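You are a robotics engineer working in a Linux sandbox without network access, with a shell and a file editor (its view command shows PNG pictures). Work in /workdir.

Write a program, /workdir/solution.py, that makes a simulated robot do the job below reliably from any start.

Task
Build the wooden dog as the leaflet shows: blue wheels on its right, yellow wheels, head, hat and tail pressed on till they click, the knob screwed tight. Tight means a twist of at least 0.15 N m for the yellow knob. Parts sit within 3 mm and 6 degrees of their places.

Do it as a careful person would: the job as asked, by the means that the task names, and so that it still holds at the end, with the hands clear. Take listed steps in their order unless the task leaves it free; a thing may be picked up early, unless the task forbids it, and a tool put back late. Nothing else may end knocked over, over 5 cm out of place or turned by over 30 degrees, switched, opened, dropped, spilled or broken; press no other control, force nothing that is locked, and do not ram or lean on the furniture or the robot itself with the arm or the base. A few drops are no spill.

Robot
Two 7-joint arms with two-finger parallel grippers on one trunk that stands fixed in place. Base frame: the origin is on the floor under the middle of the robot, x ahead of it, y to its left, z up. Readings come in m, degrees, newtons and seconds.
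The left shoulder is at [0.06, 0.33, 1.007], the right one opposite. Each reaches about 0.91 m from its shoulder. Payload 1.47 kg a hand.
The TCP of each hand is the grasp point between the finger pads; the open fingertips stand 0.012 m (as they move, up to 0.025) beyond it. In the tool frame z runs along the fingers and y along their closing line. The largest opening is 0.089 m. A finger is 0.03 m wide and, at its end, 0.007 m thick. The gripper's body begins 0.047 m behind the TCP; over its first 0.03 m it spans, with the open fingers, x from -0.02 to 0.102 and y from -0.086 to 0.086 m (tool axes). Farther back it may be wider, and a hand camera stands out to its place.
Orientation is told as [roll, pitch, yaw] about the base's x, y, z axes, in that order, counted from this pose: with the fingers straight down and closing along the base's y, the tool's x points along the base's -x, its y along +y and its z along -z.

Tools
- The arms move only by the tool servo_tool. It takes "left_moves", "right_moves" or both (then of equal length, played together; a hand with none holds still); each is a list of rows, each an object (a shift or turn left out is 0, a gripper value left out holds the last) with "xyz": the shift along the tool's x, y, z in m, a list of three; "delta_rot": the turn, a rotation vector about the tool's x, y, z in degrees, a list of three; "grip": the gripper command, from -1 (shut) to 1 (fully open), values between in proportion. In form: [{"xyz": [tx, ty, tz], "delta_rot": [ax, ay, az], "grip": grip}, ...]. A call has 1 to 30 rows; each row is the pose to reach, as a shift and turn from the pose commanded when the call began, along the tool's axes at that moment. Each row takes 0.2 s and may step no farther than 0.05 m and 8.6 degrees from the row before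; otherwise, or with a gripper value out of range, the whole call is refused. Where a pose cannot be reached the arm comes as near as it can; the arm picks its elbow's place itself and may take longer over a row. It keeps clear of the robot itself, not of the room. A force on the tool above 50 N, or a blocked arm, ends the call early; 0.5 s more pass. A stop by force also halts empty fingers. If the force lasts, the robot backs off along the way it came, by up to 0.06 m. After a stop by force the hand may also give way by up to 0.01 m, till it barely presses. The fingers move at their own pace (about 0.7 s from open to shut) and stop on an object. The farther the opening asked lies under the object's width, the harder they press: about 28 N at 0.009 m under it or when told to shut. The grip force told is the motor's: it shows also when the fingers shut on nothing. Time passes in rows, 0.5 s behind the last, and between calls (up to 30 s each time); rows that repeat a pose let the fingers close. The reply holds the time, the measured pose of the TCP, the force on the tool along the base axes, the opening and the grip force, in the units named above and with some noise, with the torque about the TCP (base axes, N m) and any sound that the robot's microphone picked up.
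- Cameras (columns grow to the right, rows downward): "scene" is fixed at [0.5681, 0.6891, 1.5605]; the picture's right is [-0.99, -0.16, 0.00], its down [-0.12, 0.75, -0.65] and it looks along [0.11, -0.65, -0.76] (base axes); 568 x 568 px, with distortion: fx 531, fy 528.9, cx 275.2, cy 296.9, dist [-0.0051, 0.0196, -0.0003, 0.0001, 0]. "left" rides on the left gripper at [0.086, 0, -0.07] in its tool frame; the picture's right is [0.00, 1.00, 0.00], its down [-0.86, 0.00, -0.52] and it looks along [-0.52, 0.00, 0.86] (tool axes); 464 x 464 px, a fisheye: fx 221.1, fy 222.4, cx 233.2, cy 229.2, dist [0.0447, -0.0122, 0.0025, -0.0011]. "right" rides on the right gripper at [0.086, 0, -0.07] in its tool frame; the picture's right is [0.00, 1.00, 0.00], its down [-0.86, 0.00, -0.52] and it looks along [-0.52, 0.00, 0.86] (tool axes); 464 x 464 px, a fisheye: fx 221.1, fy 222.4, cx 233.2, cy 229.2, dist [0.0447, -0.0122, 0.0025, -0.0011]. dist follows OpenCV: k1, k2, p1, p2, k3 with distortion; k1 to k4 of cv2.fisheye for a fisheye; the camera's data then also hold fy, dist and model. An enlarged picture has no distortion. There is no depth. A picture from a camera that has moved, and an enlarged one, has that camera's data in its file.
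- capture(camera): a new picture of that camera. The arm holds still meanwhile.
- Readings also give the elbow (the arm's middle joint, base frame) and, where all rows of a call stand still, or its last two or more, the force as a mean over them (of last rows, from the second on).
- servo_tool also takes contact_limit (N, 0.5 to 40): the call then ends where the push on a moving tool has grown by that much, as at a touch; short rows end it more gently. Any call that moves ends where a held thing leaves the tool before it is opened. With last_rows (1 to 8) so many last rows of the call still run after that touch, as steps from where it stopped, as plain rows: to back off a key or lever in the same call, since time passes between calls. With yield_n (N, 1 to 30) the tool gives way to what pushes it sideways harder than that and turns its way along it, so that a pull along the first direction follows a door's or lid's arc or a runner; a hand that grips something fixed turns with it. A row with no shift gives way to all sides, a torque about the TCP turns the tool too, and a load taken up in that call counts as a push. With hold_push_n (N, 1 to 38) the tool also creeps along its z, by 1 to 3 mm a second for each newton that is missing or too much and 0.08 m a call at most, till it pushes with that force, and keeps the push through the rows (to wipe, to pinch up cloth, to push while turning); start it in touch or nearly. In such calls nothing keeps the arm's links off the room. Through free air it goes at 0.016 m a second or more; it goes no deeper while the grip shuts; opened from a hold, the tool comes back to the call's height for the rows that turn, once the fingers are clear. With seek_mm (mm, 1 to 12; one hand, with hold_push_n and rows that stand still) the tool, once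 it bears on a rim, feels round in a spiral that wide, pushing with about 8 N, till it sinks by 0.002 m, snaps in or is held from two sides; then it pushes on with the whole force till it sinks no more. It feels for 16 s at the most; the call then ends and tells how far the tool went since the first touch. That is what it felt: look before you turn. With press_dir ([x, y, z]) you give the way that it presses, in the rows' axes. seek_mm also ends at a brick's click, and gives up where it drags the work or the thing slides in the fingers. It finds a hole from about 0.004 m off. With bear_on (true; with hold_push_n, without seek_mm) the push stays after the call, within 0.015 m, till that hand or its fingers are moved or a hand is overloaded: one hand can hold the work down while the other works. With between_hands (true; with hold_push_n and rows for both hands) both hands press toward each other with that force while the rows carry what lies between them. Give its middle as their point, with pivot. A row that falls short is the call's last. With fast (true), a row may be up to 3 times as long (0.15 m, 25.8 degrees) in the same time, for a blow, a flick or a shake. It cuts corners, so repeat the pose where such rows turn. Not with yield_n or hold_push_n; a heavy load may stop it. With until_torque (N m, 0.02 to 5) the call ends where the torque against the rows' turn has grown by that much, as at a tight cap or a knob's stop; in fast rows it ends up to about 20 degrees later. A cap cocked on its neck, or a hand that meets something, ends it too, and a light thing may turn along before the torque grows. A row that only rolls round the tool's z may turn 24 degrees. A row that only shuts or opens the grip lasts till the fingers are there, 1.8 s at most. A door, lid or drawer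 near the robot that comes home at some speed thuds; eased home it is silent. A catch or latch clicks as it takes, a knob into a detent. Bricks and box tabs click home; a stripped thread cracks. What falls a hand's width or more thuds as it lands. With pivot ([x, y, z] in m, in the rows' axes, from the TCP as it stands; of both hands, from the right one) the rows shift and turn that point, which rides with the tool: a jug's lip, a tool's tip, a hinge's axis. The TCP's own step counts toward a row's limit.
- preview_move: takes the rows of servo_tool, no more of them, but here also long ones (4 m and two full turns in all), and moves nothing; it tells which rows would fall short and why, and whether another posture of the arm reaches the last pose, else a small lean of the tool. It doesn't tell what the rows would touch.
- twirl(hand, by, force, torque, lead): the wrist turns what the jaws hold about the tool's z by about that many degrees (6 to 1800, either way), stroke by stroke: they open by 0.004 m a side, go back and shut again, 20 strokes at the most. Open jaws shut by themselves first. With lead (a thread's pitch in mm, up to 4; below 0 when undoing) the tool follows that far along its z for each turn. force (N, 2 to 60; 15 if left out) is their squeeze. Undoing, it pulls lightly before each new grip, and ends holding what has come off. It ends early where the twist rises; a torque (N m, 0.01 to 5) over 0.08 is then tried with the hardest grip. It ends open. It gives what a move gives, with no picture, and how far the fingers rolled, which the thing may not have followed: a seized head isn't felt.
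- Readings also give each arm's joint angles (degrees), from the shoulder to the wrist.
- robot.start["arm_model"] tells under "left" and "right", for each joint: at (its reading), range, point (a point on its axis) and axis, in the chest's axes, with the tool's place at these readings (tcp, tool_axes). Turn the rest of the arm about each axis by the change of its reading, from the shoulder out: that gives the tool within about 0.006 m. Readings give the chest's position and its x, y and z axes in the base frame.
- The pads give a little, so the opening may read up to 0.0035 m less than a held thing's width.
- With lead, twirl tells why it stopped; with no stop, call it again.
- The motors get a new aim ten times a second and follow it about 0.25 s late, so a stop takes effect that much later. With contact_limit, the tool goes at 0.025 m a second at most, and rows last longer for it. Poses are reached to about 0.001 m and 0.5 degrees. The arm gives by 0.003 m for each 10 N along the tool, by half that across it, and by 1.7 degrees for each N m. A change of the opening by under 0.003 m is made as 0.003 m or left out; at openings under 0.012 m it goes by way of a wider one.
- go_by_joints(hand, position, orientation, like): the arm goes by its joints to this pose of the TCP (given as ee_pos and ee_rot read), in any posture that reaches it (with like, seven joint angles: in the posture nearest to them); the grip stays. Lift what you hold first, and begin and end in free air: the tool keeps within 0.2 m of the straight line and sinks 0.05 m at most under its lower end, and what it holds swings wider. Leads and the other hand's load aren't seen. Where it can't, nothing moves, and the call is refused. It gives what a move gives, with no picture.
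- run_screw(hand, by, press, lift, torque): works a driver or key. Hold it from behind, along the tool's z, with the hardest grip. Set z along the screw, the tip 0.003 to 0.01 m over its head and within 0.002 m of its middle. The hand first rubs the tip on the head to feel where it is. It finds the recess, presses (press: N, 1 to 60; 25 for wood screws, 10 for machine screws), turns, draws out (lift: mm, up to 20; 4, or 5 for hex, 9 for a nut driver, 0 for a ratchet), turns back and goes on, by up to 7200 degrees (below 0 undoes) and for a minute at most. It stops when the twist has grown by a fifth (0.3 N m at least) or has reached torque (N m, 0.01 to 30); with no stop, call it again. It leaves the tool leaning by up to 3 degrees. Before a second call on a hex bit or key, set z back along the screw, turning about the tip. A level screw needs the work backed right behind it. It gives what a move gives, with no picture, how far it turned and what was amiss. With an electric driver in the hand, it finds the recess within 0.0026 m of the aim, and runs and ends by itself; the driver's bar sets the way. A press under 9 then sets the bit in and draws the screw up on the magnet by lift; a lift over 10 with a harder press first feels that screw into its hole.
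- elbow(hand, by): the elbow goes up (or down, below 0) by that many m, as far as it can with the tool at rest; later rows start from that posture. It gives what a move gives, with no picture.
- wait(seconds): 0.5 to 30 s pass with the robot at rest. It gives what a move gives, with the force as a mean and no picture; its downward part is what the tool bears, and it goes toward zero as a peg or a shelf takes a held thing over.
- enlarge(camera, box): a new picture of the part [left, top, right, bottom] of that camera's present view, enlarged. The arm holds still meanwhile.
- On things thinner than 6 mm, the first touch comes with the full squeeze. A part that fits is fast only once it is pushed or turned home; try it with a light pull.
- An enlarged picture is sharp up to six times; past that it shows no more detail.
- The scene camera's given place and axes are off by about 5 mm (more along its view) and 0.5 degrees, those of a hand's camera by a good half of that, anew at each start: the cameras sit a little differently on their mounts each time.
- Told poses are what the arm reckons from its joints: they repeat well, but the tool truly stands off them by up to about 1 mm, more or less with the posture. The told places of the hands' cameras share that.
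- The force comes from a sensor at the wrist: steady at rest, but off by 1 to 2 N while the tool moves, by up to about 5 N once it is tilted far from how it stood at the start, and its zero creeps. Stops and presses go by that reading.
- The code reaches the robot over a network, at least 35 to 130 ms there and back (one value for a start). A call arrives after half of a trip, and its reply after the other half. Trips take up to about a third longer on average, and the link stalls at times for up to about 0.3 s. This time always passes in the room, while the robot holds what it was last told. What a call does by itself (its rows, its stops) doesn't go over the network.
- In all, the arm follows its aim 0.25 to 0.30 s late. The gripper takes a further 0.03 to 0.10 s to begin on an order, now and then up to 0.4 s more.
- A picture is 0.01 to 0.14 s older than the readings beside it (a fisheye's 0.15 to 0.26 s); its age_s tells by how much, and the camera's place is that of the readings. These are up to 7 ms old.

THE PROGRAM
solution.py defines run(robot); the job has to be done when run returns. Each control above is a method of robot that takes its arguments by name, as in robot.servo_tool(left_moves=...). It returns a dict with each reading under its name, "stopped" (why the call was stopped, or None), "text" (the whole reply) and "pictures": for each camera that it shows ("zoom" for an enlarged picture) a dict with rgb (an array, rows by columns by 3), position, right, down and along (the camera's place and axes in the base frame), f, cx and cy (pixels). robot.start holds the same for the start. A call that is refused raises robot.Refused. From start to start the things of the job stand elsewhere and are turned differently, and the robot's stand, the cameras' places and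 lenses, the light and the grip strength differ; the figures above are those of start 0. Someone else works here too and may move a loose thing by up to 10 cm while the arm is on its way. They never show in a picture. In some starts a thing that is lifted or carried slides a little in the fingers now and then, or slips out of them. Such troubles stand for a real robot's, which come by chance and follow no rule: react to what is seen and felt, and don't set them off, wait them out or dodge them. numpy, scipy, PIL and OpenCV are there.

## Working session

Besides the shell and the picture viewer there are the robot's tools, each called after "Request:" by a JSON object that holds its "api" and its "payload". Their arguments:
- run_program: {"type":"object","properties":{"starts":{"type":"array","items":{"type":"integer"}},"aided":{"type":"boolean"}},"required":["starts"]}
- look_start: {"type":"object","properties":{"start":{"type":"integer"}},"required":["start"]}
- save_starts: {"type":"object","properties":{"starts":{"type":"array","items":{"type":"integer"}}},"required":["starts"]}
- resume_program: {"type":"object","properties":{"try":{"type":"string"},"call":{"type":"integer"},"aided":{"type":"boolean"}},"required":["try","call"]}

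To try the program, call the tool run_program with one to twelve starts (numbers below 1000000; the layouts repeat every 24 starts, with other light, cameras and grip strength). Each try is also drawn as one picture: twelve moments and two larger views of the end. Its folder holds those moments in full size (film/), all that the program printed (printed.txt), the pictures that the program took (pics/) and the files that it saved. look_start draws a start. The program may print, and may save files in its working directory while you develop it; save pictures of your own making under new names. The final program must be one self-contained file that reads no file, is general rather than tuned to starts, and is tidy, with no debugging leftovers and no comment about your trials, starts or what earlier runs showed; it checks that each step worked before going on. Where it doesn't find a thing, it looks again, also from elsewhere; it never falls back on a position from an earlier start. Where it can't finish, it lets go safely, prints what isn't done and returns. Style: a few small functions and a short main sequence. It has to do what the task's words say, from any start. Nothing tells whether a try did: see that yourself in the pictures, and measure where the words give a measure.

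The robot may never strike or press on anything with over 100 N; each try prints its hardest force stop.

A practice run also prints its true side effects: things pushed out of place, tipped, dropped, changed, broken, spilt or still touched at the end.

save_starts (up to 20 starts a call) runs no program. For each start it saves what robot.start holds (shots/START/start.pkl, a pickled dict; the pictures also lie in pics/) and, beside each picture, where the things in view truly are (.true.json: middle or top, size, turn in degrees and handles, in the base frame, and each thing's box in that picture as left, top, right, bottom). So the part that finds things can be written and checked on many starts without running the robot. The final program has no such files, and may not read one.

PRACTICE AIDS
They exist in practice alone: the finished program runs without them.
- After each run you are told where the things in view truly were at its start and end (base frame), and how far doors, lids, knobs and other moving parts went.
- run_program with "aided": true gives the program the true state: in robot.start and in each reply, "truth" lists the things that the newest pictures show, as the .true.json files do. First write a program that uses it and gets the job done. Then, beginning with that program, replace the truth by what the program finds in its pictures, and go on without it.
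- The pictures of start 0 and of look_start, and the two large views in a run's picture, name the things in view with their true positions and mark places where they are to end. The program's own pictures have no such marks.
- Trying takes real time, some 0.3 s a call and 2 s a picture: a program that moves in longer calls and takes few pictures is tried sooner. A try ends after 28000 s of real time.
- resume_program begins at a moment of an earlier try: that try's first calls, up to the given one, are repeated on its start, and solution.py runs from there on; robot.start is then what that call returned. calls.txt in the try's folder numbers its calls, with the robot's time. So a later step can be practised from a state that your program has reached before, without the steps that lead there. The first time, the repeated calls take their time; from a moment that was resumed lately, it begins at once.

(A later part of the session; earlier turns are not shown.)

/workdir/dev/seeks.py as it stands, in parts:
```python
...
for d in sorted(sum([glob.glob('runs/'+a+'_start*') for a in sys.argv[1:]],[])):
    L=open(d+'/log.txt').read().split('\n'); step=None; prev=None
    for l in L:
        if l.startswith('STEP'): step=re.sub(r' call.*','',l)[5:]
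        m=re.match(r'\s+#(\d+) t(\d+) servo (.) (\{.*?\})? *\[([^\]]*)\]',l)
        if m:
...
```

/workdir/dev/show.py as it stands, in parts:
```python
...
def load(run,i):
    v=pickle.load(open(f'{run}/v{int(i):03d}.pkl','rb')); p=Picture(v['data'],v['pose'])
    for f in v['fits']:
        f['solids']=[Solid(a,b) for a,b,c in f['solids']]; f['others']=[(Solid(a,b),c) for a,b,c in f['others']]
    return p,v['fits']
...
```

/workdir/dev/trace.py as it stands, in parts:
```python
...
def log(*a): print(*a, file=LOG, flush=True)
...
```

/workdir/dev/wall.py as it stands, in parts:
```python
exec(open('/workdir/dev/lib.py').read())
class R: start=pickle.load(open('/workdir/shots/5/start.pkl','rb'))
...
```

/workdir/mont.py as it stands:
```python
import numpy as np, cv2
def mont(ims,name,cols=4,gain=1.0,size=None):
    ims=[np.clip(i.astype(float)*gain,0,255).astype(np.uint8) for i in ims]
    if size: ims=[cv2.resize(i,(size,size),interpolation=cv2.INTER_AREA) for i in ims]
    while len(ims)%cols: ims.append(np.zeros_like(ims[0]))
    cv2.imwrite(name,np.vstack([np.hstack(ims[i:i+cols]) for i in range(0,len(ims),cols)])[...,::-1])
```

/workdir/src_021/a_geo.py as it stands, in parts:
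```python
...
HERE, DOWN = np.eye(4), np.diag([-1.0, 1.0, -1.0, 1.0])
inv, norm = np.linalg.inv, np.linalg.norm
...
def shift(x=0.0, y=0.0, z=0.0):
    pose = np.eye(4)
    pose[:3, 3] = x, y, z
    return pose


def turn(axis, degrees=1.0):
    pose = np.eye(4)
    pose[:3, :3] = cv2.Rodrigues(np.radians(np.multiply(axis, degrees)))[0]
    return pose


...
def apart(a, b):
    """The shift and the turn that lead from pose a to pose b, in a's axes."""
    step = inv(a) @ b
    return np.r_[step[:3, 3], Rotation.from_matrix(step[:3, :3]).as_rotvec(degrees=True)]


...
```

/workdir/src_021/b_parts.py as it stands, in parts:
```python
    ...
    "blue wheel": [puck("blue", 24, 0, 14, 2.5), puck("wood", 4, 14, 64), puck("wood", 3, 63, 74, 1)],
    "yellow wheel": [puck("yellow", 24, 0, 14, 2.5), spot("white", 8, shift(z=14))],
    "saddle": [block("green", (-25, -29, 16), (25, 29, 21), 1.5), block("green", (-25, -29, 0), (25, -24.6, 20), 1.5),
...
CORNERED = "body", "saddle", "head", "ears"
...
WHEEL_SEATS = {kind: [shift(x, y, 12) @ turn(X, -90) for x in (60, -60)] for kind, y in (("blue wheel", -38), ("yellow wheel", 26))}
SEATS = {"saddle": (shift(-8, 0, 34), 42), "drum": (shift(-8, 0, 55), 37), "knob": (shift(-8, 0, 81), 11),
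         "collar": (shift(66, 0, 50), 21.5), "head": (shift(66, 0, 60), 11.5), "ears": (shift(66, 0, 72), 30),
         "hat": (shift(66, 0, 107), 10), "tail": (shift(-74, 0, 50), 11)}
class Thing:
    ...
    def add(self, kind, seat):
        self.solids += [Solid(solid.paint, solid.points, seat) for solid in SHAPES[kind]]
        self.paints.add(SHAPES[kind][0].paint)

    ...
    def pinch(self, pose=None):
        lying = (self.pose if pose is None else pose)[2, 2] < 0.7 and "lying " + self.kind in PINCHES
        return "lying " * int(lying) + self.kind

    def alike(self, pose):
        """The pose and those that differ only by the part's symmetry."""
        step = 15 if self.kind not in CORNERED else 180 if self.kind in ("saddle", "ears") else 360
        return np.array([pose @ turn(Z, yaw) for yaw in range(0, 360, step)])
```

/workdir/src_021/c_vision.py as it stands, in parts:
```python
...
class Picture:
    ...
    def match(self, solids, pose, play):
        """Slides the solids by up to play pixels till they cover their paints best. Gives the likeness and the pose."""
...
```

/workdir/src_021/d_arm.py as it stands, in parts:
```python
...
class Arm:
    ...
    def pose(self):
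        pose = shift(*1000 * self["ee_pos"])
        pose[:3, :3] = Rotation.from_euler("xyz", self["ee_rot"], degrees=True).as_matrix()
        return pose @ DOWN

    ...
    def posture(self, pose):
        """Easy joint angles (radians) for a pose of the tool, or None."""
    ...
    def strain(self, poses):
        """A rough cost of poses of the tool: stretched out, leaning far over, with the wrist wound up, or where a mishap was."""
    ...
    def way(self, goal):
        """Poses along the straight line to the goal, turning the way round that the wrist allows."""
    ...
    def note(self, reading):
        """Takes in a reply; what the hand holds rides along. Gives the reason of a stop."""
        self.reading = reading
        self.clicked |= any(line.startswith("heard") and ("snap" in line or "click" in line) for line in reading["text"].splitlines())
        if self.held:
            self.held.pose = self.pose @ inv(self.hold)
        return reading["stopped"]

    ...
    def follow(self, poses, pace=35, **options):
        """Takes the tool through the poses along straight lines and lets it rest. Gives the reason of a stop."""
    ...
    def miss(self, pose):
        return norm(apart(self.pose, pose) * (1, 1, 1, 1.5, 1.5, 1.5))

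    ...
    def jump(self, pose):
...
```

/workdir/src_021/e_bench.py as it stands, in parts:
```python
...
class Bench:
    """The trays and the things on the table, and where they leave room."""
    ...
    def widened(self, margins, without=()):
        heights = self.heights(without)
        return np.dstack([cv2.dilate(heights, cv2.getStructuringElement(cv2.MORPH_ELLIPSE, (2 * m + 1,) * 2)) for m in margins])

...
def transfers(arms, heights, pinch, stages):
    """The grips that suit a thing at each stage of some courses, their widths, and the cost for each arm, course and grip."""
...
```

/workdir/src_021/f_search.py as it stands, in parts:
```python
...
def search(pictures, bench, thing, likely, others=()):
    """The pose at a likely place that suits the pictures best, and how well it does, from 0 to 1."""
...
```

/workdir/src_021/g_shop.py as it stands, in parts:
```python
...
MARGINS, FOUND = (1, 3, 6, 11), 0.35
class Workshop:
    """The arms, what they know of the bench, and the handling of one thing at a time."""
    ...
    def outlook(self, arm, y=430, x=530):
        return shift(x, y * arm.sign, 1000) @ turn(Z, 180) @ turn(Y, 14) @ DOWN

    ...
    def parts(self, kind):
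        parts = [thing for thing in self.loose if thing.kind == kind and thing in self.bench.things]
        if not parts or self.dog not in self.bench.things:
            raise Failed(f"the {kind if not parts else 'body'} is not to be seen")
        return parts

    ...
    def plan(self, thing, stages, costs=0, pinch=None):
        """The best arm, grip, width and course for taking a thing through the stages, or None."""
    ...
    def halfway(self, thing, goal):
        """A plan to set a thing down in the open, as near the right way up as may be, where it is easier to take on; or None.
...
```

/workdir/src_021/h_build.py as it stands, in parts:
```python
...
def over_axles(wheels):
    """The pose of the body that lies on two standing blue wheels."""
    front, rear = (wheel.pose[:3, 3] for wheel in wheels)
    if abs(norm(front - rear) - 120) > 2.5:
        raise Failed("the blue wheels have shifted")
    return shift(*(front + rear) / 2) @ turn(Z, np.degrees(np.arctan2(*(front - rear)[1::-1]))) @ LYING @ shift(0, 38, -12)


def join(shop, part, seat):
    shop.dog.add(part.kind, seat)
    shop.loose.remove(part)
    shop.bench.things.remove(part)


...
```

```bash
cd /workdir && cat dev/lib.py | head -30 && cat > dev/align.py <<'E'
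exec(open('/workdir/dev/lib.py').read())
import re
from collections import defaultdict
out=defaultdict(list)
for d in sorted(sum([glob.glob('runs/'+a+'_start*') for a in sys.argv[1:]],[])):
    mounts=pickle.load(open(d+'/s01.pkl','rb'))['mounts']
    for block_ in open(d+'/log.txt').read().split('STEP ')[1:]:
        m=re.match(r'(\d+) putting the (.*) on',block_)
        if not m or 'SEATED' not in block_: continue
        kind=m[2]; L=block_[:block_.index('SEATED')].split('\n')
        k=max(i for i,l in enumerate(L) if "'contact_limit': 5" in l)
        fits=[int(re.match(r'\s+v(\d+)',l)[1]) for l in L[:k] if re.match(r'\s+v\d+ fit',l)]
        vp=fits[-1]; vd=vp-1
        P,D=(pickle.load(open(f'{d}/v{v:03d}.pkl','rb')) for v in (vp,vd))
        moves=[(re.match(r'\s+#(\d+) t(\d+) servo (.) (\{.*?\})? *\[([^\]]*)\]',l),l) for l in L[[i for i,l in enumerate(L) if l.strip().startswith('v%d '%vp)][-1]:] if 'servo' in l]
        side=moves[0][0][3]; tool=P['pose']@inv(np.array(mounts[side=='r']))
        part=max(P['fits'],key=lambda f:f['share'])['pose']; dog=D['fits'][-1]['pose']
        seats=[dog@s for s in WHEEL_SEATS[kind]] if kind in WHEEL_SEATS else [dog@SEATS[kind][0]]
        seat=min(seats,key=lambda s:norm(s[:2,3]-part[:2,3]))
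        # goal with the part's own yaw
        yaw=apart(seat,part)[5] if kind not in CORNERED else round(apart(seat,part)[5]/180)*180
        A=inv(seat)@part; yaw=np.degrees(np.arctan2(A[1,0],A[0,0])); yaw=round(yaw/15)*15 if kind in CORNERED or 1 else yaw
        goal=seat@turn(Z,yaw)@inv(part)@tool
        view=part[:3,3]-P['pose'][:3,3]; ang=np.degrees(np.arctan2(norm(view[:2]),-view[2])); u=view[:2]/norm(view[:2]); ax=np.array([u,[-u[1],u[0]]])
        pos=[(np.array(m[5].split(),float)-goal[:3,3],l) for m,l in moves]
        first=[p for p,l in pos if "'contact_limit': 5" in l and 'TOUCH' in l] or [pos[-1][0]]
        secs=[int(moves[i][0][2])-int(moves[i-1][0][2]) for i in range(len(moves)) if 'seek' in moves[i][1]]
        out[kind].append('%3s %s view%2.0f touch %5.1f %5.1f %5.1f  end %5.1f %5.1f %5.1f seek %s'%(d.split('start')[1],side,ang,*ax@first[0][:2],first[0][2],*ax@pos[-1][0][:2],pos[-1][0][2],secs or ''))
for k in ('yellow wheel','knob','head','hat','tail','ears'):
    print(k); print('\n'.join(out[k]))
E
python dev/align.py 021 020
```

```text
import sys,glob,pickle,time; sys.path[:0]=['/workdir','/workdir/dev']
for f in sorted(glob.glob('/workdir/src/[a-y]_*.py')): exec(compile(open(f).read(),f,'exec'))
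from mont import *
np.set_printoptions(precision=2,suppress=True,linewidth=170)
NOM=shift(86,0,-70)@turn([-24.42,-24.42,87.54])
def draw(pic,items,others=(),k=2,gamma=.7):
    im=cv2.resize((255*(pic.rgb/255)**gamma).astype(np.uint8),None,fx=k,fy=k,interpolation=cv2.INTER_CUBIC)
    for i,(solids,pose) in enumerate(items):
        oth=list(others)+[(s,p) for j,(S,p) in enumerate(items) if j!=i for s in S]
        p,px,n,a,b=pic.borders(solids,pose,oth)
        if not len(p): continue
        f,w=pic.edges(px,n,a,b,3)
        for a,b,c in zip(px,f,w):
            cv2.circle(im,tuple(((a+.5)*k*8-4).astype(int)),4*k,(255,255,255) if c>.3 and norm(a-b)<1.6 else (255,0,255),-1,cv2.LINE_AA,3)
    return im
yellow wheel
  1 l view42 touch  -0.6   0.2   2.8  end  -0.6   0.2   2.8 seek 
  1 l view42 touch  -0.3  -0.3   1.4  end  -0.3  -0.3   1.4 seek 
 13 l view41 touch  -0.9   0.3   1.6  end  -0.9   0.3   1.6 seek 
 13 l view42 touch  -0.7   0.0   9.5  end  -1.1  -0.6   1.6 seek [4]
 15 l view41 touch  -0.5   0.1  10.3  end  -0.6   0.8   3.1 seek [3]
 15 l view40 touch  -1.1  -0.6   8.3  end   0.4   1.5   2.0 seek [18]
  6 l view45 touch  -0.3  -0.1   9.4  end  -1.2   0.6   2.4 seek [3]
  6 l view41 touch  -1.4   0.3   9.4  end   0.2   1.5   1.1 seek [18]
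 24 l view42 touch  -0.8   0.3   9.5  end  -0.6  -0.7   2.8 seek [2]
 24 l view42 touch   0.0  -0.6   8.2  end   0.4   1.4   0.8 seek [18]
 27 l view42 touch  -0.4   0.2   8.3  end   1.3   0.8   0.9 seek [5]
 27 l view42 touch  -0.2  -0.1   9.0  end   0.1  -1.2   1.2 seek [4]
 39 l view41 touch  -0.1   0.4   2.9  end  -0.1   0.4   2.9 seek 
 39 l view40 touch  -0.7  -0.4   2.0  end  -0.7  -0.4   2.0 seek 
 40 l view42 touch  -0.7   0.0   8.8  end  -1.0  -0.6   2.1 seek [3]
 40 l view41 touch  -0.5  -0.3   8.3  end  -0.7   0.7   1.9 seek [3]
 41 l view41 touch  -0.3   0.2   9.0  end  -0.9   0.9   2.2 seek [3]
 41 l view41 touch  -0.4  -0.2   7.7  end   0.1   0.6   0.9 seek [3]
 42 l view43 touch  -0.4   0.3   2.6  end  -0.4   0.3   2.6 seek 
 42 l view43 touch  -0.6  -0.6   8.4  end  -0.8   0.4   0.8 seek [4]
 43 l view43 touch  -0.1   0.1   2.9  end  -0.1   0.1   2.9 seek 
 43 l view43 touch  -0.5  -0.2   2.2  end  -0.5  -0.2   2.2 seek 
 44 l view41 touch  -0.3  -0.0   2.8  end  -0.3  -0.0   2.8 seek 
 44 l view38 touch  -0.0  -0.0   2.3  end  -0.0  -0.0   2.3 seek 
 45 l view40 touch  -0.6   0.0   2.0  end  -0.6   0.0   2.0 seek 
 45 l view41 touch  -0.9  -0.2   1.7  end  -0.9  -0.2   1.7 seek 
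 46 l view43 touch  -0.3  -0.4   2.9  end  -0.3  -0.4   2.9 seek 
 46 l view42 touch  -0.4  -0.4   1.8  end  -0.4  -0.4   1.8 seek 
 47 l view43 touch  -0.4   0.1   9.2  end  -0.7   0.9   2.4 seek [3]
 47 l view43 touch  -0.5   0.3   8.3  end  -0.7   0.5   1.6 seek [3]
knob
  1 r view41 touch  -0.2  -0.2   8.1  end  -0.2  -0.2   8.1 seek 
 13 r view24 touch  -0.0  -0.7   7.3  end  -0.0  -0.7   7.3 seek 
 15 r view 2 touch  -1.0   0.1  11.7  end  -1.0   0.1  11.7 seek 
  6 r view26 touch   0.2   0.2   7.8  end   0.2   0.2   7.8 seek 
 27 r view41 touch  -0.3   0.1   8.1  end  -0.3   0.1   8.1 seek 
 39 r view 2 touch  -0.1  -1.1   6.4  end  -0.1  -1.1   6.4 seek 
 40 r view41 touch  -0.6  -0.1   7.9  end  -0.6  -0.1   7.9 seek 
 41 r view42 touch   0.3  -0.1   7.4  end   0.3  -0.1   7.4 seek 
 42 r view40 touch  -0.5   0.3   8.3  end  -0.5   0.3   8.3 seek 
 43 r view13 touch   0.0   0.3   8.1  end   0.0   0.3   8.1 seek 
 44 r view 1 touch  -0.2  -0.1   6.9  end  -0.2  -0.1   6.9 seek 
 45 r view40 touch  -0.8   0.2   7.8  end  -0.8   0.2   7.8 seek 
 46 r view27 touch  -0.1  -0.2   7.9  end  -0.1  -0.2   7.9 seek 
 47 r view27 touch  -1.1  -0.2   8.1  end  -1.1  -0.2   8.1 seek 
head
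  1 r view40 touch   0.4  -0.2   9.9  end   4.2   1.2  -0.0 seek [7]
 13 l view27 touch  -0.1  -0.0   1.7  end  -0.1  -0.0   1.7 seek 
  6 r view39 touch   0.3   0.0   1.0  end   0.3   0.0   1.0 seek 
 27 r view38 touch  -1.1   0.4  11.5  end   0.4   0.7   1.6 seek [3]
 39 l view39 touch   0.1  -0.7   1.2  end   0.1  -0.7   1.2 seek 
 40 r view38 touch   0.2  -0.3  10.5  end  -1.1  -0.8   0.1 seek [3]
 41 r view39 touch  -0.3  -0.5   0.9  end  -0.3  -0.5   0.9 seek 
 42 r view38 touch  -0.3  -0.3   1.8  end  -0.3  -0.3   1.8 seek 
 43 l view41 touch   0.2  -0.8   0.2  end   0.2  -0.8   0.2 seek 
 44 l view38 touch   0.6   0.5  10.5  end  -2.0  -0.5   0.5 seek [8]
 45 r view39 touch  -0.1  -0.5  11.1  end   0.8  -0.6   1.4 seek [3]
 46 r view40 touch   0.1  -0.4  10.7  end   0.5   0.7   1.4 seek [4]
 47 l view40 touch   0.0  -0.1   1.2  end   0.0  -0.1   1.2 seek 
hat
  1 r view27 touch  -0.1  -0.4   9.8  end  -2.0  -1.0  -0.5 seek [2]
 13 r view24 touch   0.4  -0.2  -0.2  end   0.4  -0.2  -0.2 seek 
  6 r view42 touch  -0.4  -0.2   2.4  end  -0.4  -0.2   2.4 seek 
 27 r view41 touch  -0.7  -0.5   8.5  end   0.1  -0.1  -0.5 seek [3]
 39 l view41 touch  -0.3   0.2   9.3  end  -1.1   0.9   0.8 seek [2]
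 40 r view25 touch  -0.1   0.4   8.1  end  -1.2   0.1  -0.6 seek [3]
 41 r view42 touch  -0.4  -0.5   8.4  end  -0.8  -0.3  -0.4 seek [2]
 42 r view40 touch  -0.4  -0.1   1.2  end  -0.4  -0.1   1.2 seek 
 43 r view 1 touch   0.7  -0.5   8.1  end   0.3  -0.1  -1.1 seek [4]
 44 l view 2 touch   0.3  -0.4   1.6  end   0.3  -0.4   1.6 seek 
 45 r view26 touch  -0.3  -0.5   9.0  end  -1.2  -0.4  -0.3 seek [3]
 46 r view27 touch  -0.1   0.8   9.9  end  -0.1   0.3   4.2 seek [13]
 47 r view16 touch  -0.0   0.1   0.8  end  -0.0   0.1   0.8 seek 
tail
 13 l view42 touch  -0.8   0.2   1.6  end  -0.8   0.2   1.6 seek 
  6 l view40 touch  -0.3  -0.4  10.3  end   2.2   0.0  -1.4 seek [4]
 27 l view42 touch  -1.0   1.1   9.2  end  -1.8   1.0  -0.3 seek [2]
 39 l view40 touch  -0.2   0.2  10.2  end   0.8  -0.5   2.7 seek [3]
 40 r view14 touch  -0.3   0.2   0.3  end  -0.3   0.2   0.3 seek 
 41 l view41 touch  -1.4   0.0  11.0  end  -1.1   0.2   4.5 seek [11]
 42 r view25 touch   0.0  -0.7   9.8  end  -0.2  -0.1   1.8 seek [3]
 44 l view40 touch   0.6   0.1   9.6  end   0.0  -0.1   0.0 seek [3]
 45 l view41 touch  -0.3   0.1   8.6  end  -1.3   0.9  -0.5 seek [2]
ears
  1 r view39 touch   0.6  -0.2  -0.9  end   0.6  -0.2  -0.9 seek 
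 13 r view38 touch   0.3   0.0   0.7  end   0.3   0.0   0.7 seek 
  6 r view26 touch   0.3   0.7  -0.9  end   0.3   0.7  -0.9 seek 
 27 r view14 touch  -0.2   0.6  -1.1  end  -0.2   0.6  -1.1 seek 
 39 l view39 touch  -0.3  -0.7  -0.1  end  -0.3  -0.7  -0.1 seek 
 40 r view39 touch   0.1   0.0  -0.7  end   0.1   0.0  -0.7 seek 
 41 r view40 touch   0.1  -0.1  -0.7  end   0.1  -0.1  -0.7 seek 
 42 r view39 touch  -0.0  -0.1   1.0  end  -0.0  -0.1   1.0 seek 
 43 r view 2 touch  -0.6   0.9   1.9  end  -0.6   0.9   1.9 seek 
 44 l view39 touch  -0.3   0.0   0.3  end  -0.3   0.0   0.3 seek 
 45 l view39 touch  -1.0   0.3  -0.1  end  -1.0   0.3  -0.1 seek 
 46 r view40 touch   0.4  -0.3  13.4  end   1.4   1.3  -1.3 seek [18]
 47 l view40 touch  -0.3  -0.4   0.5  end  -0.3  -0.4   0.5 seek 
```

```bash
cd /workdir && cat > dev/align2.py <<'E'
exec(open('/workdir/dev/lib.py').read())
import re
for d in sorted(sum([glob.glob('runs/'+a+'_start*') for a in sys.argv[1:]],[])):
    mounts=pickle.load(open(d+'/s01.pkl','rb'))['mounts']
    L=open(d+'/log.txt').read().split('STEP ')[2].split('\n')
    k=min(i for i,l in enumerate(L) if "'contact_limit': 5" in l)
    fits=[int(re.match(r'\s+v(\d+)',l)[1]) for l in L[:k] if re.match(r'\s+v\d+ fit',l)]
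    vp=fits[-1]
    A,B,P=(pickle.load(open(f'{d}/v{v:03d}.pkl','rb')) for v in (vp-2,vp-1,vp))
    moves=[(m,l) for l in L[k:k+5] if (m:=re.match(r'\s+#(\d+) t(\d+) servo (.) (\{.*?\})? *\[([^\]]*)\]',l)) and float(re.search(r' w([\d.]+)',l)[1])>45 and "limit': 6" not in l]
    tool=P['pose']@inv(np.array(mounts[0])); f=P['fits'][-1]; body=f['pose']
    W=[Thing('blue wheel',v['fits'][-1]['pose']) for v in (A,B)]
    goal=over_axles(W)@inv(body)@tool
    u=goal[:2,0]/norm(goal[:2,0]); ax=np.array([u,[-u[1],u[0]]])
    pos=[np.array(m[5].split(),float)-goal[:3,3] for m,l in moves]
    mv=[np.r_[ax@(v['fits'][-1]['pose']-v['fits'][-1]['start'])[:2,3],v['fits'][-1]['pose'][2,3]-705] for v in (A,B)]
    print('%3s'%d.split('start')[1],'stuck' if any('seek' in l for m,l in moves) else '     ','first',ax@pos[0][:2],'end',ax@pos[-1][:2],'%.1f'%pos[-1][2],'wheels moved',*np.round(mv,1),'gap %.1f'%norm((W[0].pose-W[1].pose)[:2,3]),'body',np.r_[ax@(body-f['start'])[:2,3],(body-f['start'])[2,3]].round(1),'cam',(ax@(A['pose']-goal)[:2,3]).round(0))
E
python dev/align2.py 021 020
```

```text
  1       first [ 0.41 -0.04] end [ 0.11 -0.24] -0.4 wheels moved [ 0.4 -0.1  0.4] [0.  0.4 0.2] gap 119.7 body [-0.7  0.   0.7] cam [86. 97.]
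 13 stuck first [0.32 0.14] end [2.92 0.05] -0.4 wheels moved [ 0.5 -0.1  0.2] [0.4 0.3 0.2] gap 120.6 body [ 0.1 -0.   0.4] cam [ 83. -93.]
 15       first [ 0.26 -0.23] end [ 0.16 -0.83] -0.3 wheels moved [0.7 0.3 0.3] [0.8 0.2 0.4] gap 119.4 body [-0.1 -0.  -0.2] cam [81. 91.]
  6       first [-0.04  0.06] end [-0.34  0.36] -0.1 wheels moved [0.2 0.6 0.1] [-0.   0.4  0.2] gap 120.9 body [ 1.1  0.1 -0.1] cam [ 82. -96.]
 24 stuck first [0.3  0.21] end [-0.7   3.98] -0.8 wheels moved [-0.   0.7  0.3] [0.1 0.4 0.3] gap 119.5 body [ 0.4 -0.1 -0.9] cam [  87. -100.]
 25 stuck first [ 0.29 -0.4 ] end [ 6.89 -2.21] 14.7 wheels moved [-1.2 -1.5  0.7] [-0.6 -1.2  0.4] gap 120.6 body [-1.4  0.1  0.6] cam [87. 99.]
 27       first [-0.54 -0.56] end [-0.63 -0.36] 1.4 wheels moved [-0.4  0.5  0.6] [-0.7 -0.3  0.3] gap 120.2 body [ 1.2 -0.1 -0.1] cam [ 87. -99.]
 39 stuck first [ 0.06 -0.89] end [-2.14 -0.69] -0.4 wheels moved [ 0.9  1.  -0.1] [ 0.6  1.3 -0. ] gap 119.0 body [ 0.2  0.1 -0.2] cam [85. 94.]
 40       first [ 0.   -0.74] end [-0.5  -0.24] 0.6 wheels moved [0.6 0.8 0.5] [ 0.7 -0.3  0.2] gap 119.5 body [-1.2 -0.1  0.6] cam [ 83. -98.]
 41       first [-0.68 -0.55] end [-1.08 -0.15] -0.2 wheels moved [-0.1  0.2  0.4] [-0.3  0.6  0.3] gap 120.8 body [-0.4  0.1 -0.4] cam [ 87. -98.]
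 42       first [ 0.11 -0.26] end [-0.89 -0.26] 0.1 wheels moved [-0.3 -0.3  0.1] [-0.1  0.1  0.1] gap 119.3 body [0.7 0.2 0.7] cam [ 67. -96.]
 43 stuck first [-0.03  1.45] end [1.07 2.94] -1.0 wheels moved [ 1.4 -0.1  0.2] [ 1.7 -0.  -0.1] gap 119.8 body [-0.4  0.1 -0.2] cam [ 84. -92.]
 44       first [ 0.58 -0.21] end [0.28 0.19] 0.7 wheels moved [ 0.2 -0.2  0.2] [ 0.4 -0.7 -0. ] gap 119.8 body [ 0.3  0.1 -0.4] cam [ 81. -94.]
 45 stuck first [-0.15 -0.32] end [ 0.94 -2.42] -0.9 wheels moved [ 0.6 -0.6 -0.4] [ 1.4 -1.  -0.2] gap 119.4 body [0.3 0.  0.1] cam [ 83. -95.]
 46       first [0.63 0.87] end [0.93 0.67] 0.2 wheels moved [-0.4  0.1  0.2] [-0.6  0.7  0.2] gap 120.0 body [-0.2  0.2 -1. ] cam [ 66. -97.]
 47       first [0.3  0.21] end [-0.6   0.91] -0.1 wheels moved [-0.4 -0.4 -0.2] [-0.3 -0.3 -0. ] gap 119.4 body [ 0.4  0.  -4.4] cam [ 88. -95.]
```

```bash
cd /workdir && cat dev/dry.py; ls shots | tr '\n' ' '; ls *.pkl dev/*.pkl 2>/dev/null | head
```

```text
"""dry run of the planning on true layouts"""
exec(open('/workdir/dev/d14.py').read().rsplit("if __name__",1)[0])
LINE=[]
def log(*a): pass
_plan=Workshop.plan; _tr=transfers
def transfers(*a,**k):
    global LAST
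    LAST=_tr(*a,**k); return LAST
def plan(self,thing,stages,costs=0,pinch=None):
    p=_plan(self,thing,stages,costs,pinch)
    if p and not (pinch and np.ndim(costs)):
        g=[i for i in range(len(LAST[0])) if (LAST[0][i]==p[1]).all()][0]; k=0 if stages[-1].ndim==2 else [i for i in range(len(stages[-1])) if (stages[-1][i]==p[3][-1]).all()][0]
        tl=[round(np.degrees(np.arccos(min(1,-(c@p[1])[2,2])))) for c in (p[3][0],p[3][-1])]
        LINE.append(f"{(pinch or thing.pinch()).replace("lying ","_")[:4]}:{p[0].side[0].upper()}{LAST[2][self.arms.index(p[0]),k,g]:.1f}"+(f"/{tl[0]},{tl[1]}" if max(tl)>16 else '')+(f"@{p[3][-1][0,3]:.0f},{p[3][-1][1,3]:.0f}" if thing is self.dog and not pinch else ''))
    return p
def pick(self,thing,arm,grip,width,course): arm.held,arm.hold=thing,grip; return arm,course[-1]
def set_down(self,arm,goal): arm.held.pose=self.bench.settle(arm.held,goal); arm.held=None
def sink(self,arm,goal,*a): arm.held.pose=goal; return True
def release(self,arm,t): arm.held=None
nop=lambda *a,**k:None
for k,v in dict(plan=plan,pick=pick,set_down=set_down,sink=sink,release=release,inspect=nop,reach=nop,locate=nop,measure_hold=nop,shows=lambda *a,**k:True).items(): setattr(Workshop,k,v)
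Arm.follow=nop; Arm.push=lambda s,*a:setattr(s,"clicked",True); Arm.go=nop; Arm.grip=nop
def brace(shop):
    p=bracing_plan(shop)
    if not p: raise Failed('no brace')
    LINE.append('brace:%s/%.0f,%s,b%.0f,nose%.0f'%(p[0].side[0].upper(),np.degrees(np.arccos(-p[1][2,2])),'up' if p[1][2,0]>0 else 'dn',np.degrees(np.arctan2(-p[1][1,2],-p[1][0,2])),np.degrees(np.arctan2(shop.dog.pose[1,0],shop.dog.pose[0,0]))))
del STEPS[0]
STEPS[9]=('brace',brace)
Arm.descend=nop
class R:
    def twirl(self,**k): return self.start
for s in map(int,sys.argv[1:]):
    r=R(); r.start=pickle.load(open(f'/workdir/shots/{s}/start.pkl','rb')); shop=Workshop(r); t=time.time(); LINE.clear()
    T,L=pickle.load(open(f'/workdir/dev/lay{s}.pkl','rb')); shop.bench=Bench(T); shop.bench.things=[Thing(*a) for a in L]
    shop.dog=[t for t in shop.bench.things if t.kind=='body'][0]; shop.loose=[t for t in shop.bench.things if t.kind!='body']
    for name,step in STEPS:
        try: step(shop)
        except Failed as e: LINE.append(f'!!!{name}: {e}'); break
    print(s,' '.join(LINE[-int(__import__('os').environ.get('N',99)):]),'%.0fs'%(time.time()-t),flush=True)
0 1 10 11 12 13 14 15 16 17 18 19 2 20 21 22 23 3 4 5 6 7 8 9 dev/d1.pkl
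dev/d5.pkl
dev/d9.pkl
dev/lay0.pkl
dev/lay10.pkl
dev/lay11.pkl
dev/lay12.pkl
dev/lay14.pkl
dev/lay2.pkl
dev/lay3.pkl
```

Request:
{"api": "save_starts", "payload": {"starts": [24,25,39,40,41,43,46,47]}}

```text
shots/24: start.pkl, pics/000_scene.true.json, pics/000_right.true.json, pics/000_left.true.json
shots/25: start.pkl, pics/000_scene.true.json, pics/000_right.true.json, pics/000_left.true.json
shots/39: start.pkl, pics/000_scene.true.json, pics/000_right.true.json, pics/000_left.true.json
shots/40: start.pkl, pics/000_scene.true.json, pics/000_right.true.json, pics/000_left.true.json
shots/41: start.pkl, pics/000_scene.true.json, pics/000_right.true.json, pics/000_left.true.json
shots/43: start.pkl, pics/000_scene.true.json, pics/000_right.true.json, pics/000_left.true.json
shots/46: start.pkl, pics/000_scene.true.json, pics/000_right.true.json, pics/000_left.true.json
shots/47: start.pkl, pics/000_scene.true.json, pics/000_right.true.json, pics/000_left.true.json
```

```bash
cd /workdir && cat > dev/ck.py <<'E'
"""ck(run, step): a Workshop from a checkpoint, with no robot"""
exec(open('/workdir/dev/lib.py').read())
class R: pass
def ck(run,step):
    st=pickle.load(open(f'/workdir/runs/{run}/s{step:02d}.pkl','rb')); n=int(run.split('start')[1].split('_')[0])
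    import os
    r=R(); r.start=pickle.load(open(f'/workdir/shots/{n if os.path.exists(f"/workdir/shots/{n}") else n%24}/start.pkl','rb')); shop=Workshop(r)
    shop.bench=Bench([np.array(t) for t in st['trays']])
    shop.dog=Thing('body',np.array(st['dog'][1])); shop.loose=[Thing(k,np.array(p)) for k,p,_ in st['loose']]
    for k,s in st['joined']: shop.dog.add(k,np.array(s))
    shop.bench.things=[shop.dog]+[t for t,l in zip(shop.loose,st['loose']) if l[2]]
    return shop
E
cat > /tmp/t1.py <<'E'
exec(open('/workdir/dev/ck.py').read())
shop=ck('021_start43',2); print(shop.dog.pose)
w=shop.parts('yellow wheel')[0]; goals=w.alike(shop.dog.pose@WHEEL_SEATS['yellow wheel'][0])
for st in ([w.pose],[goals],[w.pose,goals]):
    g,wd,t=transfers(shop.arms,shop.bench.widened(MARGINS,[w]),w.pinch(),st); print(len(g),t.min() if t.size else None)
print(shop.bench.back,goals[0])
for run,step,kind in (('021_start39',15,'hat'),('021_start47',17,'tail')):
    shop=ck(run,step); p=shop.parts(kind)[0]
    if kind=='tail': p.pose=shift(563,160,705)
    goals=p.alike(shop.dog.pose@SEATS[kind][0]); arm,grip,width,course=shop.plan(p,[p.pose,goals])
    for c in course:
        for z in (0,25,45,70,115):
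            P=shift(z=z)@c@grip; q=arm.posture(P); wr=P[:3,3]-247*P[:3,2]-arm.shoulder
            print(kind,arm.side,z,P[:3,3],'z',P[:3,2],'x',P[:3,0],'len %.0f'%norm(wr),'strain %.1f'%arm.strain(P),None if q is None else np.degrees(q).round())
print(np.degrees(arm.range).T)
E
python /tmp/t1.py
```

```text
[[  0.01  -0.03  -1.   650.35]
 [ -1.    -0.08  -0.01 558.88]
 [ -0.08   1.    -0.03 744.3 ]
 [  0.     0.     0.     1.  ]]
240 0.4662452671521674
0 None
0 None
825.0 [[  0.01   1.    -0.03 638.35]
 [ -1.     0.01  -0.08 496.81]
 [ -0.08   0.03   1.   764.87]
 [  0.     0.     0.     1.  ]]
hat right 0 [ 703.94 -268.88  740.72] z [ 0.71  0.   -0.71] x [0.71 0.   0.71] len 482 strain 0.3 [ 20.  48. -16. 117.  -4. -28.  19.]
hat right 25 [ 703.94 -268.88  765.72] z [ 0.71  0.   -0.71] x [0.71 0.   0.71] len 478 strain 0.3 [ 21.  44. -17. 119.  -6. -26.  20.]
hat right 45 [ 703.94 -268.88  785.72] z [ 0.71  0.   -0.71] x [0.71 0.   0.71] len 475 strain 0.3 [ 21.  41. -18. 120.  -8. -24.  20.]
hat right 70 [ 703.94 -268.88  810.72] z [ 0.71  0.   -0.71] x [0.71 0.   0.71] len 473 strain 0.3 [ 22.  37. -19. 121.  -9. -21.  20.]
hat right 115 [ 703.94 -268.88  855.72] z [ 0.71  0.   -0.71] x [0.71 0.   0.71] len 474 strain 0.3 [ 22.  30. -19. 122. -11. -16.  21.]
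hat right 0 [599.03 262.38 859.49] z [ 0.49  0.51 -0.71] x [0.48 0.51 0.71] len 627 strain 0.5 [49. 52. -2. 79. -2.  4.  4.]
hat right 25 [599.03 262.38 884.49] z [ 0.49  0.51 -0.71] x [0.48 0.51 0.71] len 628 strain 0.4 [49. 49. -2. 79. -2.  6.  4.]
hat right 45 [599.03 262.38 904.49] z [ 0.49  0.51 -0.71] x [0.48 0.51 0.71] len 630 strain 0.4 [49. 47. -2. 79. -2.  8.  4.]
hat right 70 [599.03 262.38 929.49] z [ 0.49  0.51 -0.71] x [0.48 0.51 0.71] len 634 strain 0.5 [49. 45. -2. 79. -2. 11.  4.]
hat right 115 [599.03 262.38 974.49] z [ 0.49  0.51 -0.71] x [0.48 0.51 0.71] len 642 strain 0.5 [49. 42. -2. 77. -2. 17.  4.]
tail left 0 [563.   160.   733.49] z [ 0.  0. -1.] x [ 0.5  -0.87  0.  ] len 531 strain 0.1 [ 19.  33.   0. 114.  -0.  33. -41.]
tail left 25 [563.   160.   758.49] z [ 0.  0. -1.] x [ 0.5  -0.87  0.  ] len 531 strain 0.1 [ 19.  30.   0. 114.  -0.  36. -41.]
tail left 45 [563.   160.   778.49] z [ 0.  0. -1.] x [ 0.5  -0.87  0.  ] len 531 strain 0.1 [ 19.  27.   0. 114.  -0.  39. -41.]
tail left 70 [563.   160.   803.49] z [ 0.  0. -1.] x [ 0.5  -0.87  0.  ] len 532 strain 0.1 [ 19.  24.  -0. 114.  -0.  42. -41.]
tail left 115 [563.   160.   848.49] z [ 0.  0. -1.] x [ 0.5  -0.87  0.  ] len 538 strain 0.2 [ 19.  20.  -0. 112.  -0.  48. -41.]
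tail left 0 [666.34  21.83 795.48] z [ 0. -0. -1.] x [ 0.85 -0.53  0.  ] len 680 strain 0.5 [27. 53.  0. 66.  0. 61. -5.]
tail left 25 [666.34  21.83 820.48] z [ 0. -0. -1.] x [ 0.85 -0.53  0.  ] len 682 strain 0.5 [27. 51.  0. 65.  0. 64. -5.]
tail left 45 [666.34  21.83 840.48] z [ 0. -0. -1.] x [ 0.85 -0.53  0.  ] len 684 strain 0.6 [27. 50.  0. 64.  0. 66. -5.]
tail left 70 [666.34  21.83 865.48] z [ 0. -0. -1.] x [ 0.85 -0.53  0.  ] len 687 strain 0.7 [27. 49.  0. 62.  0. 69. -5.]
tail left 115 [666.34  21.83 910.48] z [ 0. -0. -1.] x [ 0.85 -0.53  0.  ] len 696 strain 1.0 [27. 48.  0. 56.  0. 76. -5.]
[[-175. -116. -175.   -3. -175.  -95. -175.]
 [ 175.  118.  175.  181.  175.  178.  175.]]
```

```bash
cd /workdir && grep -n -A3 "#579 \|#576 " runs/021_start39/log.txt | cut -c1-420; grep -n "#625 " runs/021_start40/log.txt | cut -c1-900;  grep -n "#771 \|#803 " runs/021_start47/log.txt | cut -c1-600; cat > /tmp/t1.py <<'E'
exec(open('/workdir/dev/ck.py').read())
for run,step,kind,v in (('021_start39',15,'hat',71),('021_start40',17,'tail',81),('021_start47',17,'tail',92),('021_start47',17,'tail',97)):
    shop=ck(run,step); p=shop.parts(kind)[0]
    V=pickle.load(open(f'runs/{run}/v{v:03d}.pkl','rb')); p.pose=max(V['fits'],key=lambda f:f['share'])['pose']; print(p.pose[:3,3],p.pose[2,:3])
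    goals=p.alike(shop.dog.pose@SEATS[kind][0]); plan=(p.pose[2,2]>.9 and shop.plan(p,[p.pose,goals])) or shop.halfway(p,goals[0]); arm,grip,width,course=plan
    Arm.pose=course[0]@grip
    for P in arm.way(shift(z=25)@course[1]@grip)[::2]:
            q=arm.posture(P); wr=P[:3,3]-247*P[:3,2]-arm.shoulder
            print(kind,arm.side,P[:3,3].round(),'z',P[:3,2],'len %.0f'%norm(wr),'strain %.1f'%arm.strain(P),None if q is None else np.degrees(q).round())
    Arm.pose=property(lambda self:shift(*1000*self["ee_pos"])@DOWN)
E
python /tmp/t1.py
```

```text
233:     #576 t1154 servo r {'contact_limit': 6} [ 702.6 -269.5  741. ] F [1.6, 1.8, -2.6] T [-0.18, -0.1, -0.18] w35.3 g0  
234:     #579 t1162 servo r  [612.7 188.4 879.9] F [0.9, 2.8, -2.4] T [-0.13, -0.09, -0.15] w23.2 g28  right hand out of reach, approached as far as the arm can: row 1 (row 1: the arm is stretched; short by 0.016 m and 1.0 degrees)
235-     #580 t1162 servo r  [611.8 187.3 890.8] F [0.7, 2.0, -1.8] T [-0.07, -0.05, -0.08] w23.2 g28  right hand out of reach, approached as far as the arm can: row 1 (row 1: the arm is stretched; short by 0.013 m and 0.0 degrees)
236-      REFUSED go_by_joints it found no way there; nothing moved
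237-MISHAP the right arm found no way: it found no way there; nothing moved
259:     #625 t1258 servo l  [662.9 150.7 768.5] F [1.8, -0.8, -0.2] T [0.1, 0.23, -0.13] w19.6 g28  left hand out of reach, approached as far as the arm can: row 6 (row 6: the arm is stretched; short by 0.004 m and 5.0 degrees)
302:     #771 t1644 servo l  [562.1 161.9 794.7] F [0.1, 1.1, -0.4] T [-0.18, 0.01, -0.05] w32.0 g0  left hand out of reach, approached as far as the arm can: row 13 (row 13: joint 7 at its end (1 is at the shoulder); short by 0.002 m and 4.0 degrees)
313:     #803 t1722 servo l  [591.6 130.4 858.4] F [0.6, 1.1, -0.3] T [-0.15, 0.06, -0.06] w20.1 g28  left hand out of reach, approached as far as the arm can: row 7 (row 7: joint 6 at its end (1 is at the shoulder); short by 0.011 m and 3.0 degrees)
[ 712.61 -269.53  710.09] [-0.  0.  1.]
hat right [ 703. -270.  741.] z [ 0.7   0.   -0.71] len 481 strain 0.3 [ 19.  48. -15. 117.  -4. -28.  18.]
hat right [ 691. -210.  757.] z [ 0.69  0.06 -0.73] len 479 strain 0.3 [ 26.  44. -17. 119.  -7. -25.  20.]
hat right [ 680. -151.  773.] z [ 0.66  0.12 -0.74] len 482 strain 0.2 [ 32.  41. -18. 119.  -8. -21.  20.]
hat right [668. -92. 789.] z [ 0.64  0.17 -0.75] len 491 strain 0.2 [ 36.  39. -16. 118.  -9. -17.  19.]
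hat right [657. -33. 805.] z [ 0.62  0.23 -0.75] len 504 strain 0.2 [ 39.  38. -14. 115.  -8. -13.  17.]
hat right [645.  26. 821.] z [ 0.6   0.29 -0.75] len 522 strain 0.2 [ 41.  38. -12. 111.  -7. -10.  14.]
hat right [634.  85. 837.] z [ 0.57  0.34 -0.74] len 544 strain 0.3 [ 43.  39.  -9. 106.  -6.  -6.  12.]
hat right [622. 144. 853.] z [ 0.55  0.4  -0.74] len 569 strain 0.3 [45. 41. -6. 99. -5. -2.  9.]
hat right [611. 203. 869.] z [ 0.52  0.45 -0.72] len 597 strain 0.3 [47. 44. -4. 90. -3.  2.  6.]
hat right [599. 262. 884.] z [ 0.49  0.51 -0.71] len 628 strain 0.4 [49. 49. -2. 79. -2.  6.  4.]
[792.86 241.66 721.61] [-0.99 -0.   -0.11]
tail left [767. 243. 738.] z [ 0.91 -0.06 -0.41] len 515 strain 1.0 [ 10.  66.  -1.  98.   6. -50.  -1.]
tail left [741. 220. 744.] z [ 0.78 -0.16 -0.61] len 507 strain 0.5 [  3.  54.   7. 108.   0. -34.  21.]
tail left [716. 197. 751.] z [ 0.59 -0.26 -0.77] len 519 strain 0.3 [ -9.  48.  23. 110.  13. -14.  26.]
tail left [690. 174. 757.] z [ 0.37 -0.36 -0.86] len 546 strain 0.2 [ 36.  45. -28. 101.  80.  32.  10.]
tail left [665. 151. 763.] z [ 0.12 -0.46 -0.88] len 579 strain 0.3 [ -3.  42.  16. 100.  30.  31.  64.]
[563.2  160.49 704.94] [ 0. -0.  1.]
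tail left [563. 161. 733.] z [ 0. -0. -1.] len 531 strain 0.1 [ 18.  33.   1. 114.  -0.  33. -41.]
tail left [604. 105. 768.] z [ 0. -0. -1.] len 588 strain 0.2 [ 22.  37.   0.  99.   0.  44. -27.]
tail left [646.  50. 803.] z [ 0. -0. -1.] len 650 strain 0.3 [ 26.  45.   0.  79.   0.  56. -12.]
[562.93 160.31 704.91] [ 0. -0.  1.]
tail left [563. 160. 733.] z [ 0. -0. -1.] len 531 strain 0.1 [ 18.  33.   1. 114.  -1.  33. -41.]
tail left [604. 105. 768.] z [ 0. -0. -1.] len 588 strain 0.2 [ 22.  37.   0.  99.   0.  44. -27.]
tail left [646.  50. 803.] z [ 0. -0. -1.] len 650 strain 0.3 [ 26.  45.   0.  79.   0.  56. -12.]
```

```bash
cd /workdir && cat > dev/x21.py <<'E'

def _run(robot):
    shop = Workshop(robot); rng = np.random.default_rng(int(abs(robot.start['left_ee_pos'][0]) * 1e5 + abs(robot.start['right_ee_pos'][1]) * 1e4))
    for arm in shop.arms: arm.jump(shop.outlook(arm))
    J = lambda a: a['joint angles'].round().astype(int)
    def odd(a): return ' | '.join(l for l in a.reading['text'].split('\n') if 'reach' in l)[-110:]
    def draw(arm, tilted):
        while True:
            p = shift(rng.uniform(500, 730), arm.sign * rng.uniform(-200, 550), rng.uniform(915, 935)) @ turn(Z, rng.uniform(0, 360)) @ turn(Y, rng.choice((30, 45, 60, 66) if tilted else (0, 0, 15, 30)) * rng.choice((-1, 1))) @ DOWN
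            if arm.strain(p) < (1.3 if tilted else 0.7) and (q := arm.posture(p)) is not None and (not tilted or q[5] < 0.1): return p, np.degrees(q).round().astype(int)
    for arm in shop.arms:
        for i in range(22):
            p, q = draw(arm, i % 2 == 0); t = arm.reading['clock']; q0 = J(arm)
            if i < 1: log(robot.preview_move(**{arm.side + '_moves': [dict(xyz=[0, 0, -0.3], delta_rot=[0, 50, 0])]})['text'][:600])
            arm.follow(arm.way(p))
            log('MOVE', arm.side[0], i, 'from', q0, 'to', J(arm), 'easy', q, 'miss %.0f' % arm.miss(p), 't%.0f' % (arm.reading['clock'] - t), odd(arm))
            for name in ('again', 'elbow', 'like', 'any'):
                if arm.miss(p) < 3: break
                try:
                    if name == 'elbow': arm.note(robot.elbow(hand=arm.side, by=0.1)); log('   elbow', J(arm))
                    if name in ('again', 'elbow'): arm.follow(arm.way(p))
                    if name == 'like': arm.jump(p)
                    if name == 'any': arm.note(robot.go_by_joints(hand=arm.side, position=list(p[:3, 3] / 1000), orientation=list(Rotation.from_matrix((p @ DOWN)[:3, :3]).as_euler("xyz", degrees=True))))
                except (Failed, robot.Refused) as e: pass
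                log('  FIX', name, J(arm), 'miss %.0f' % arm.miss(p), odd(arm))
            if abs(J(arm)[4]) > 100 and i % 2:
                try: arm.jump(p); log('  UNFLIP', J(arm))
                except Failed:
                    try: arm.jump(shop.outlook(arm)); log('  UNFLIP at outlook', J(arm))
                    except Failed: log('  UNFLIP refused')
        arm.follow(arm.way(shop.outlook(arm)))
E
python dev/mk.py trace x21
```

```text
(no output)
```

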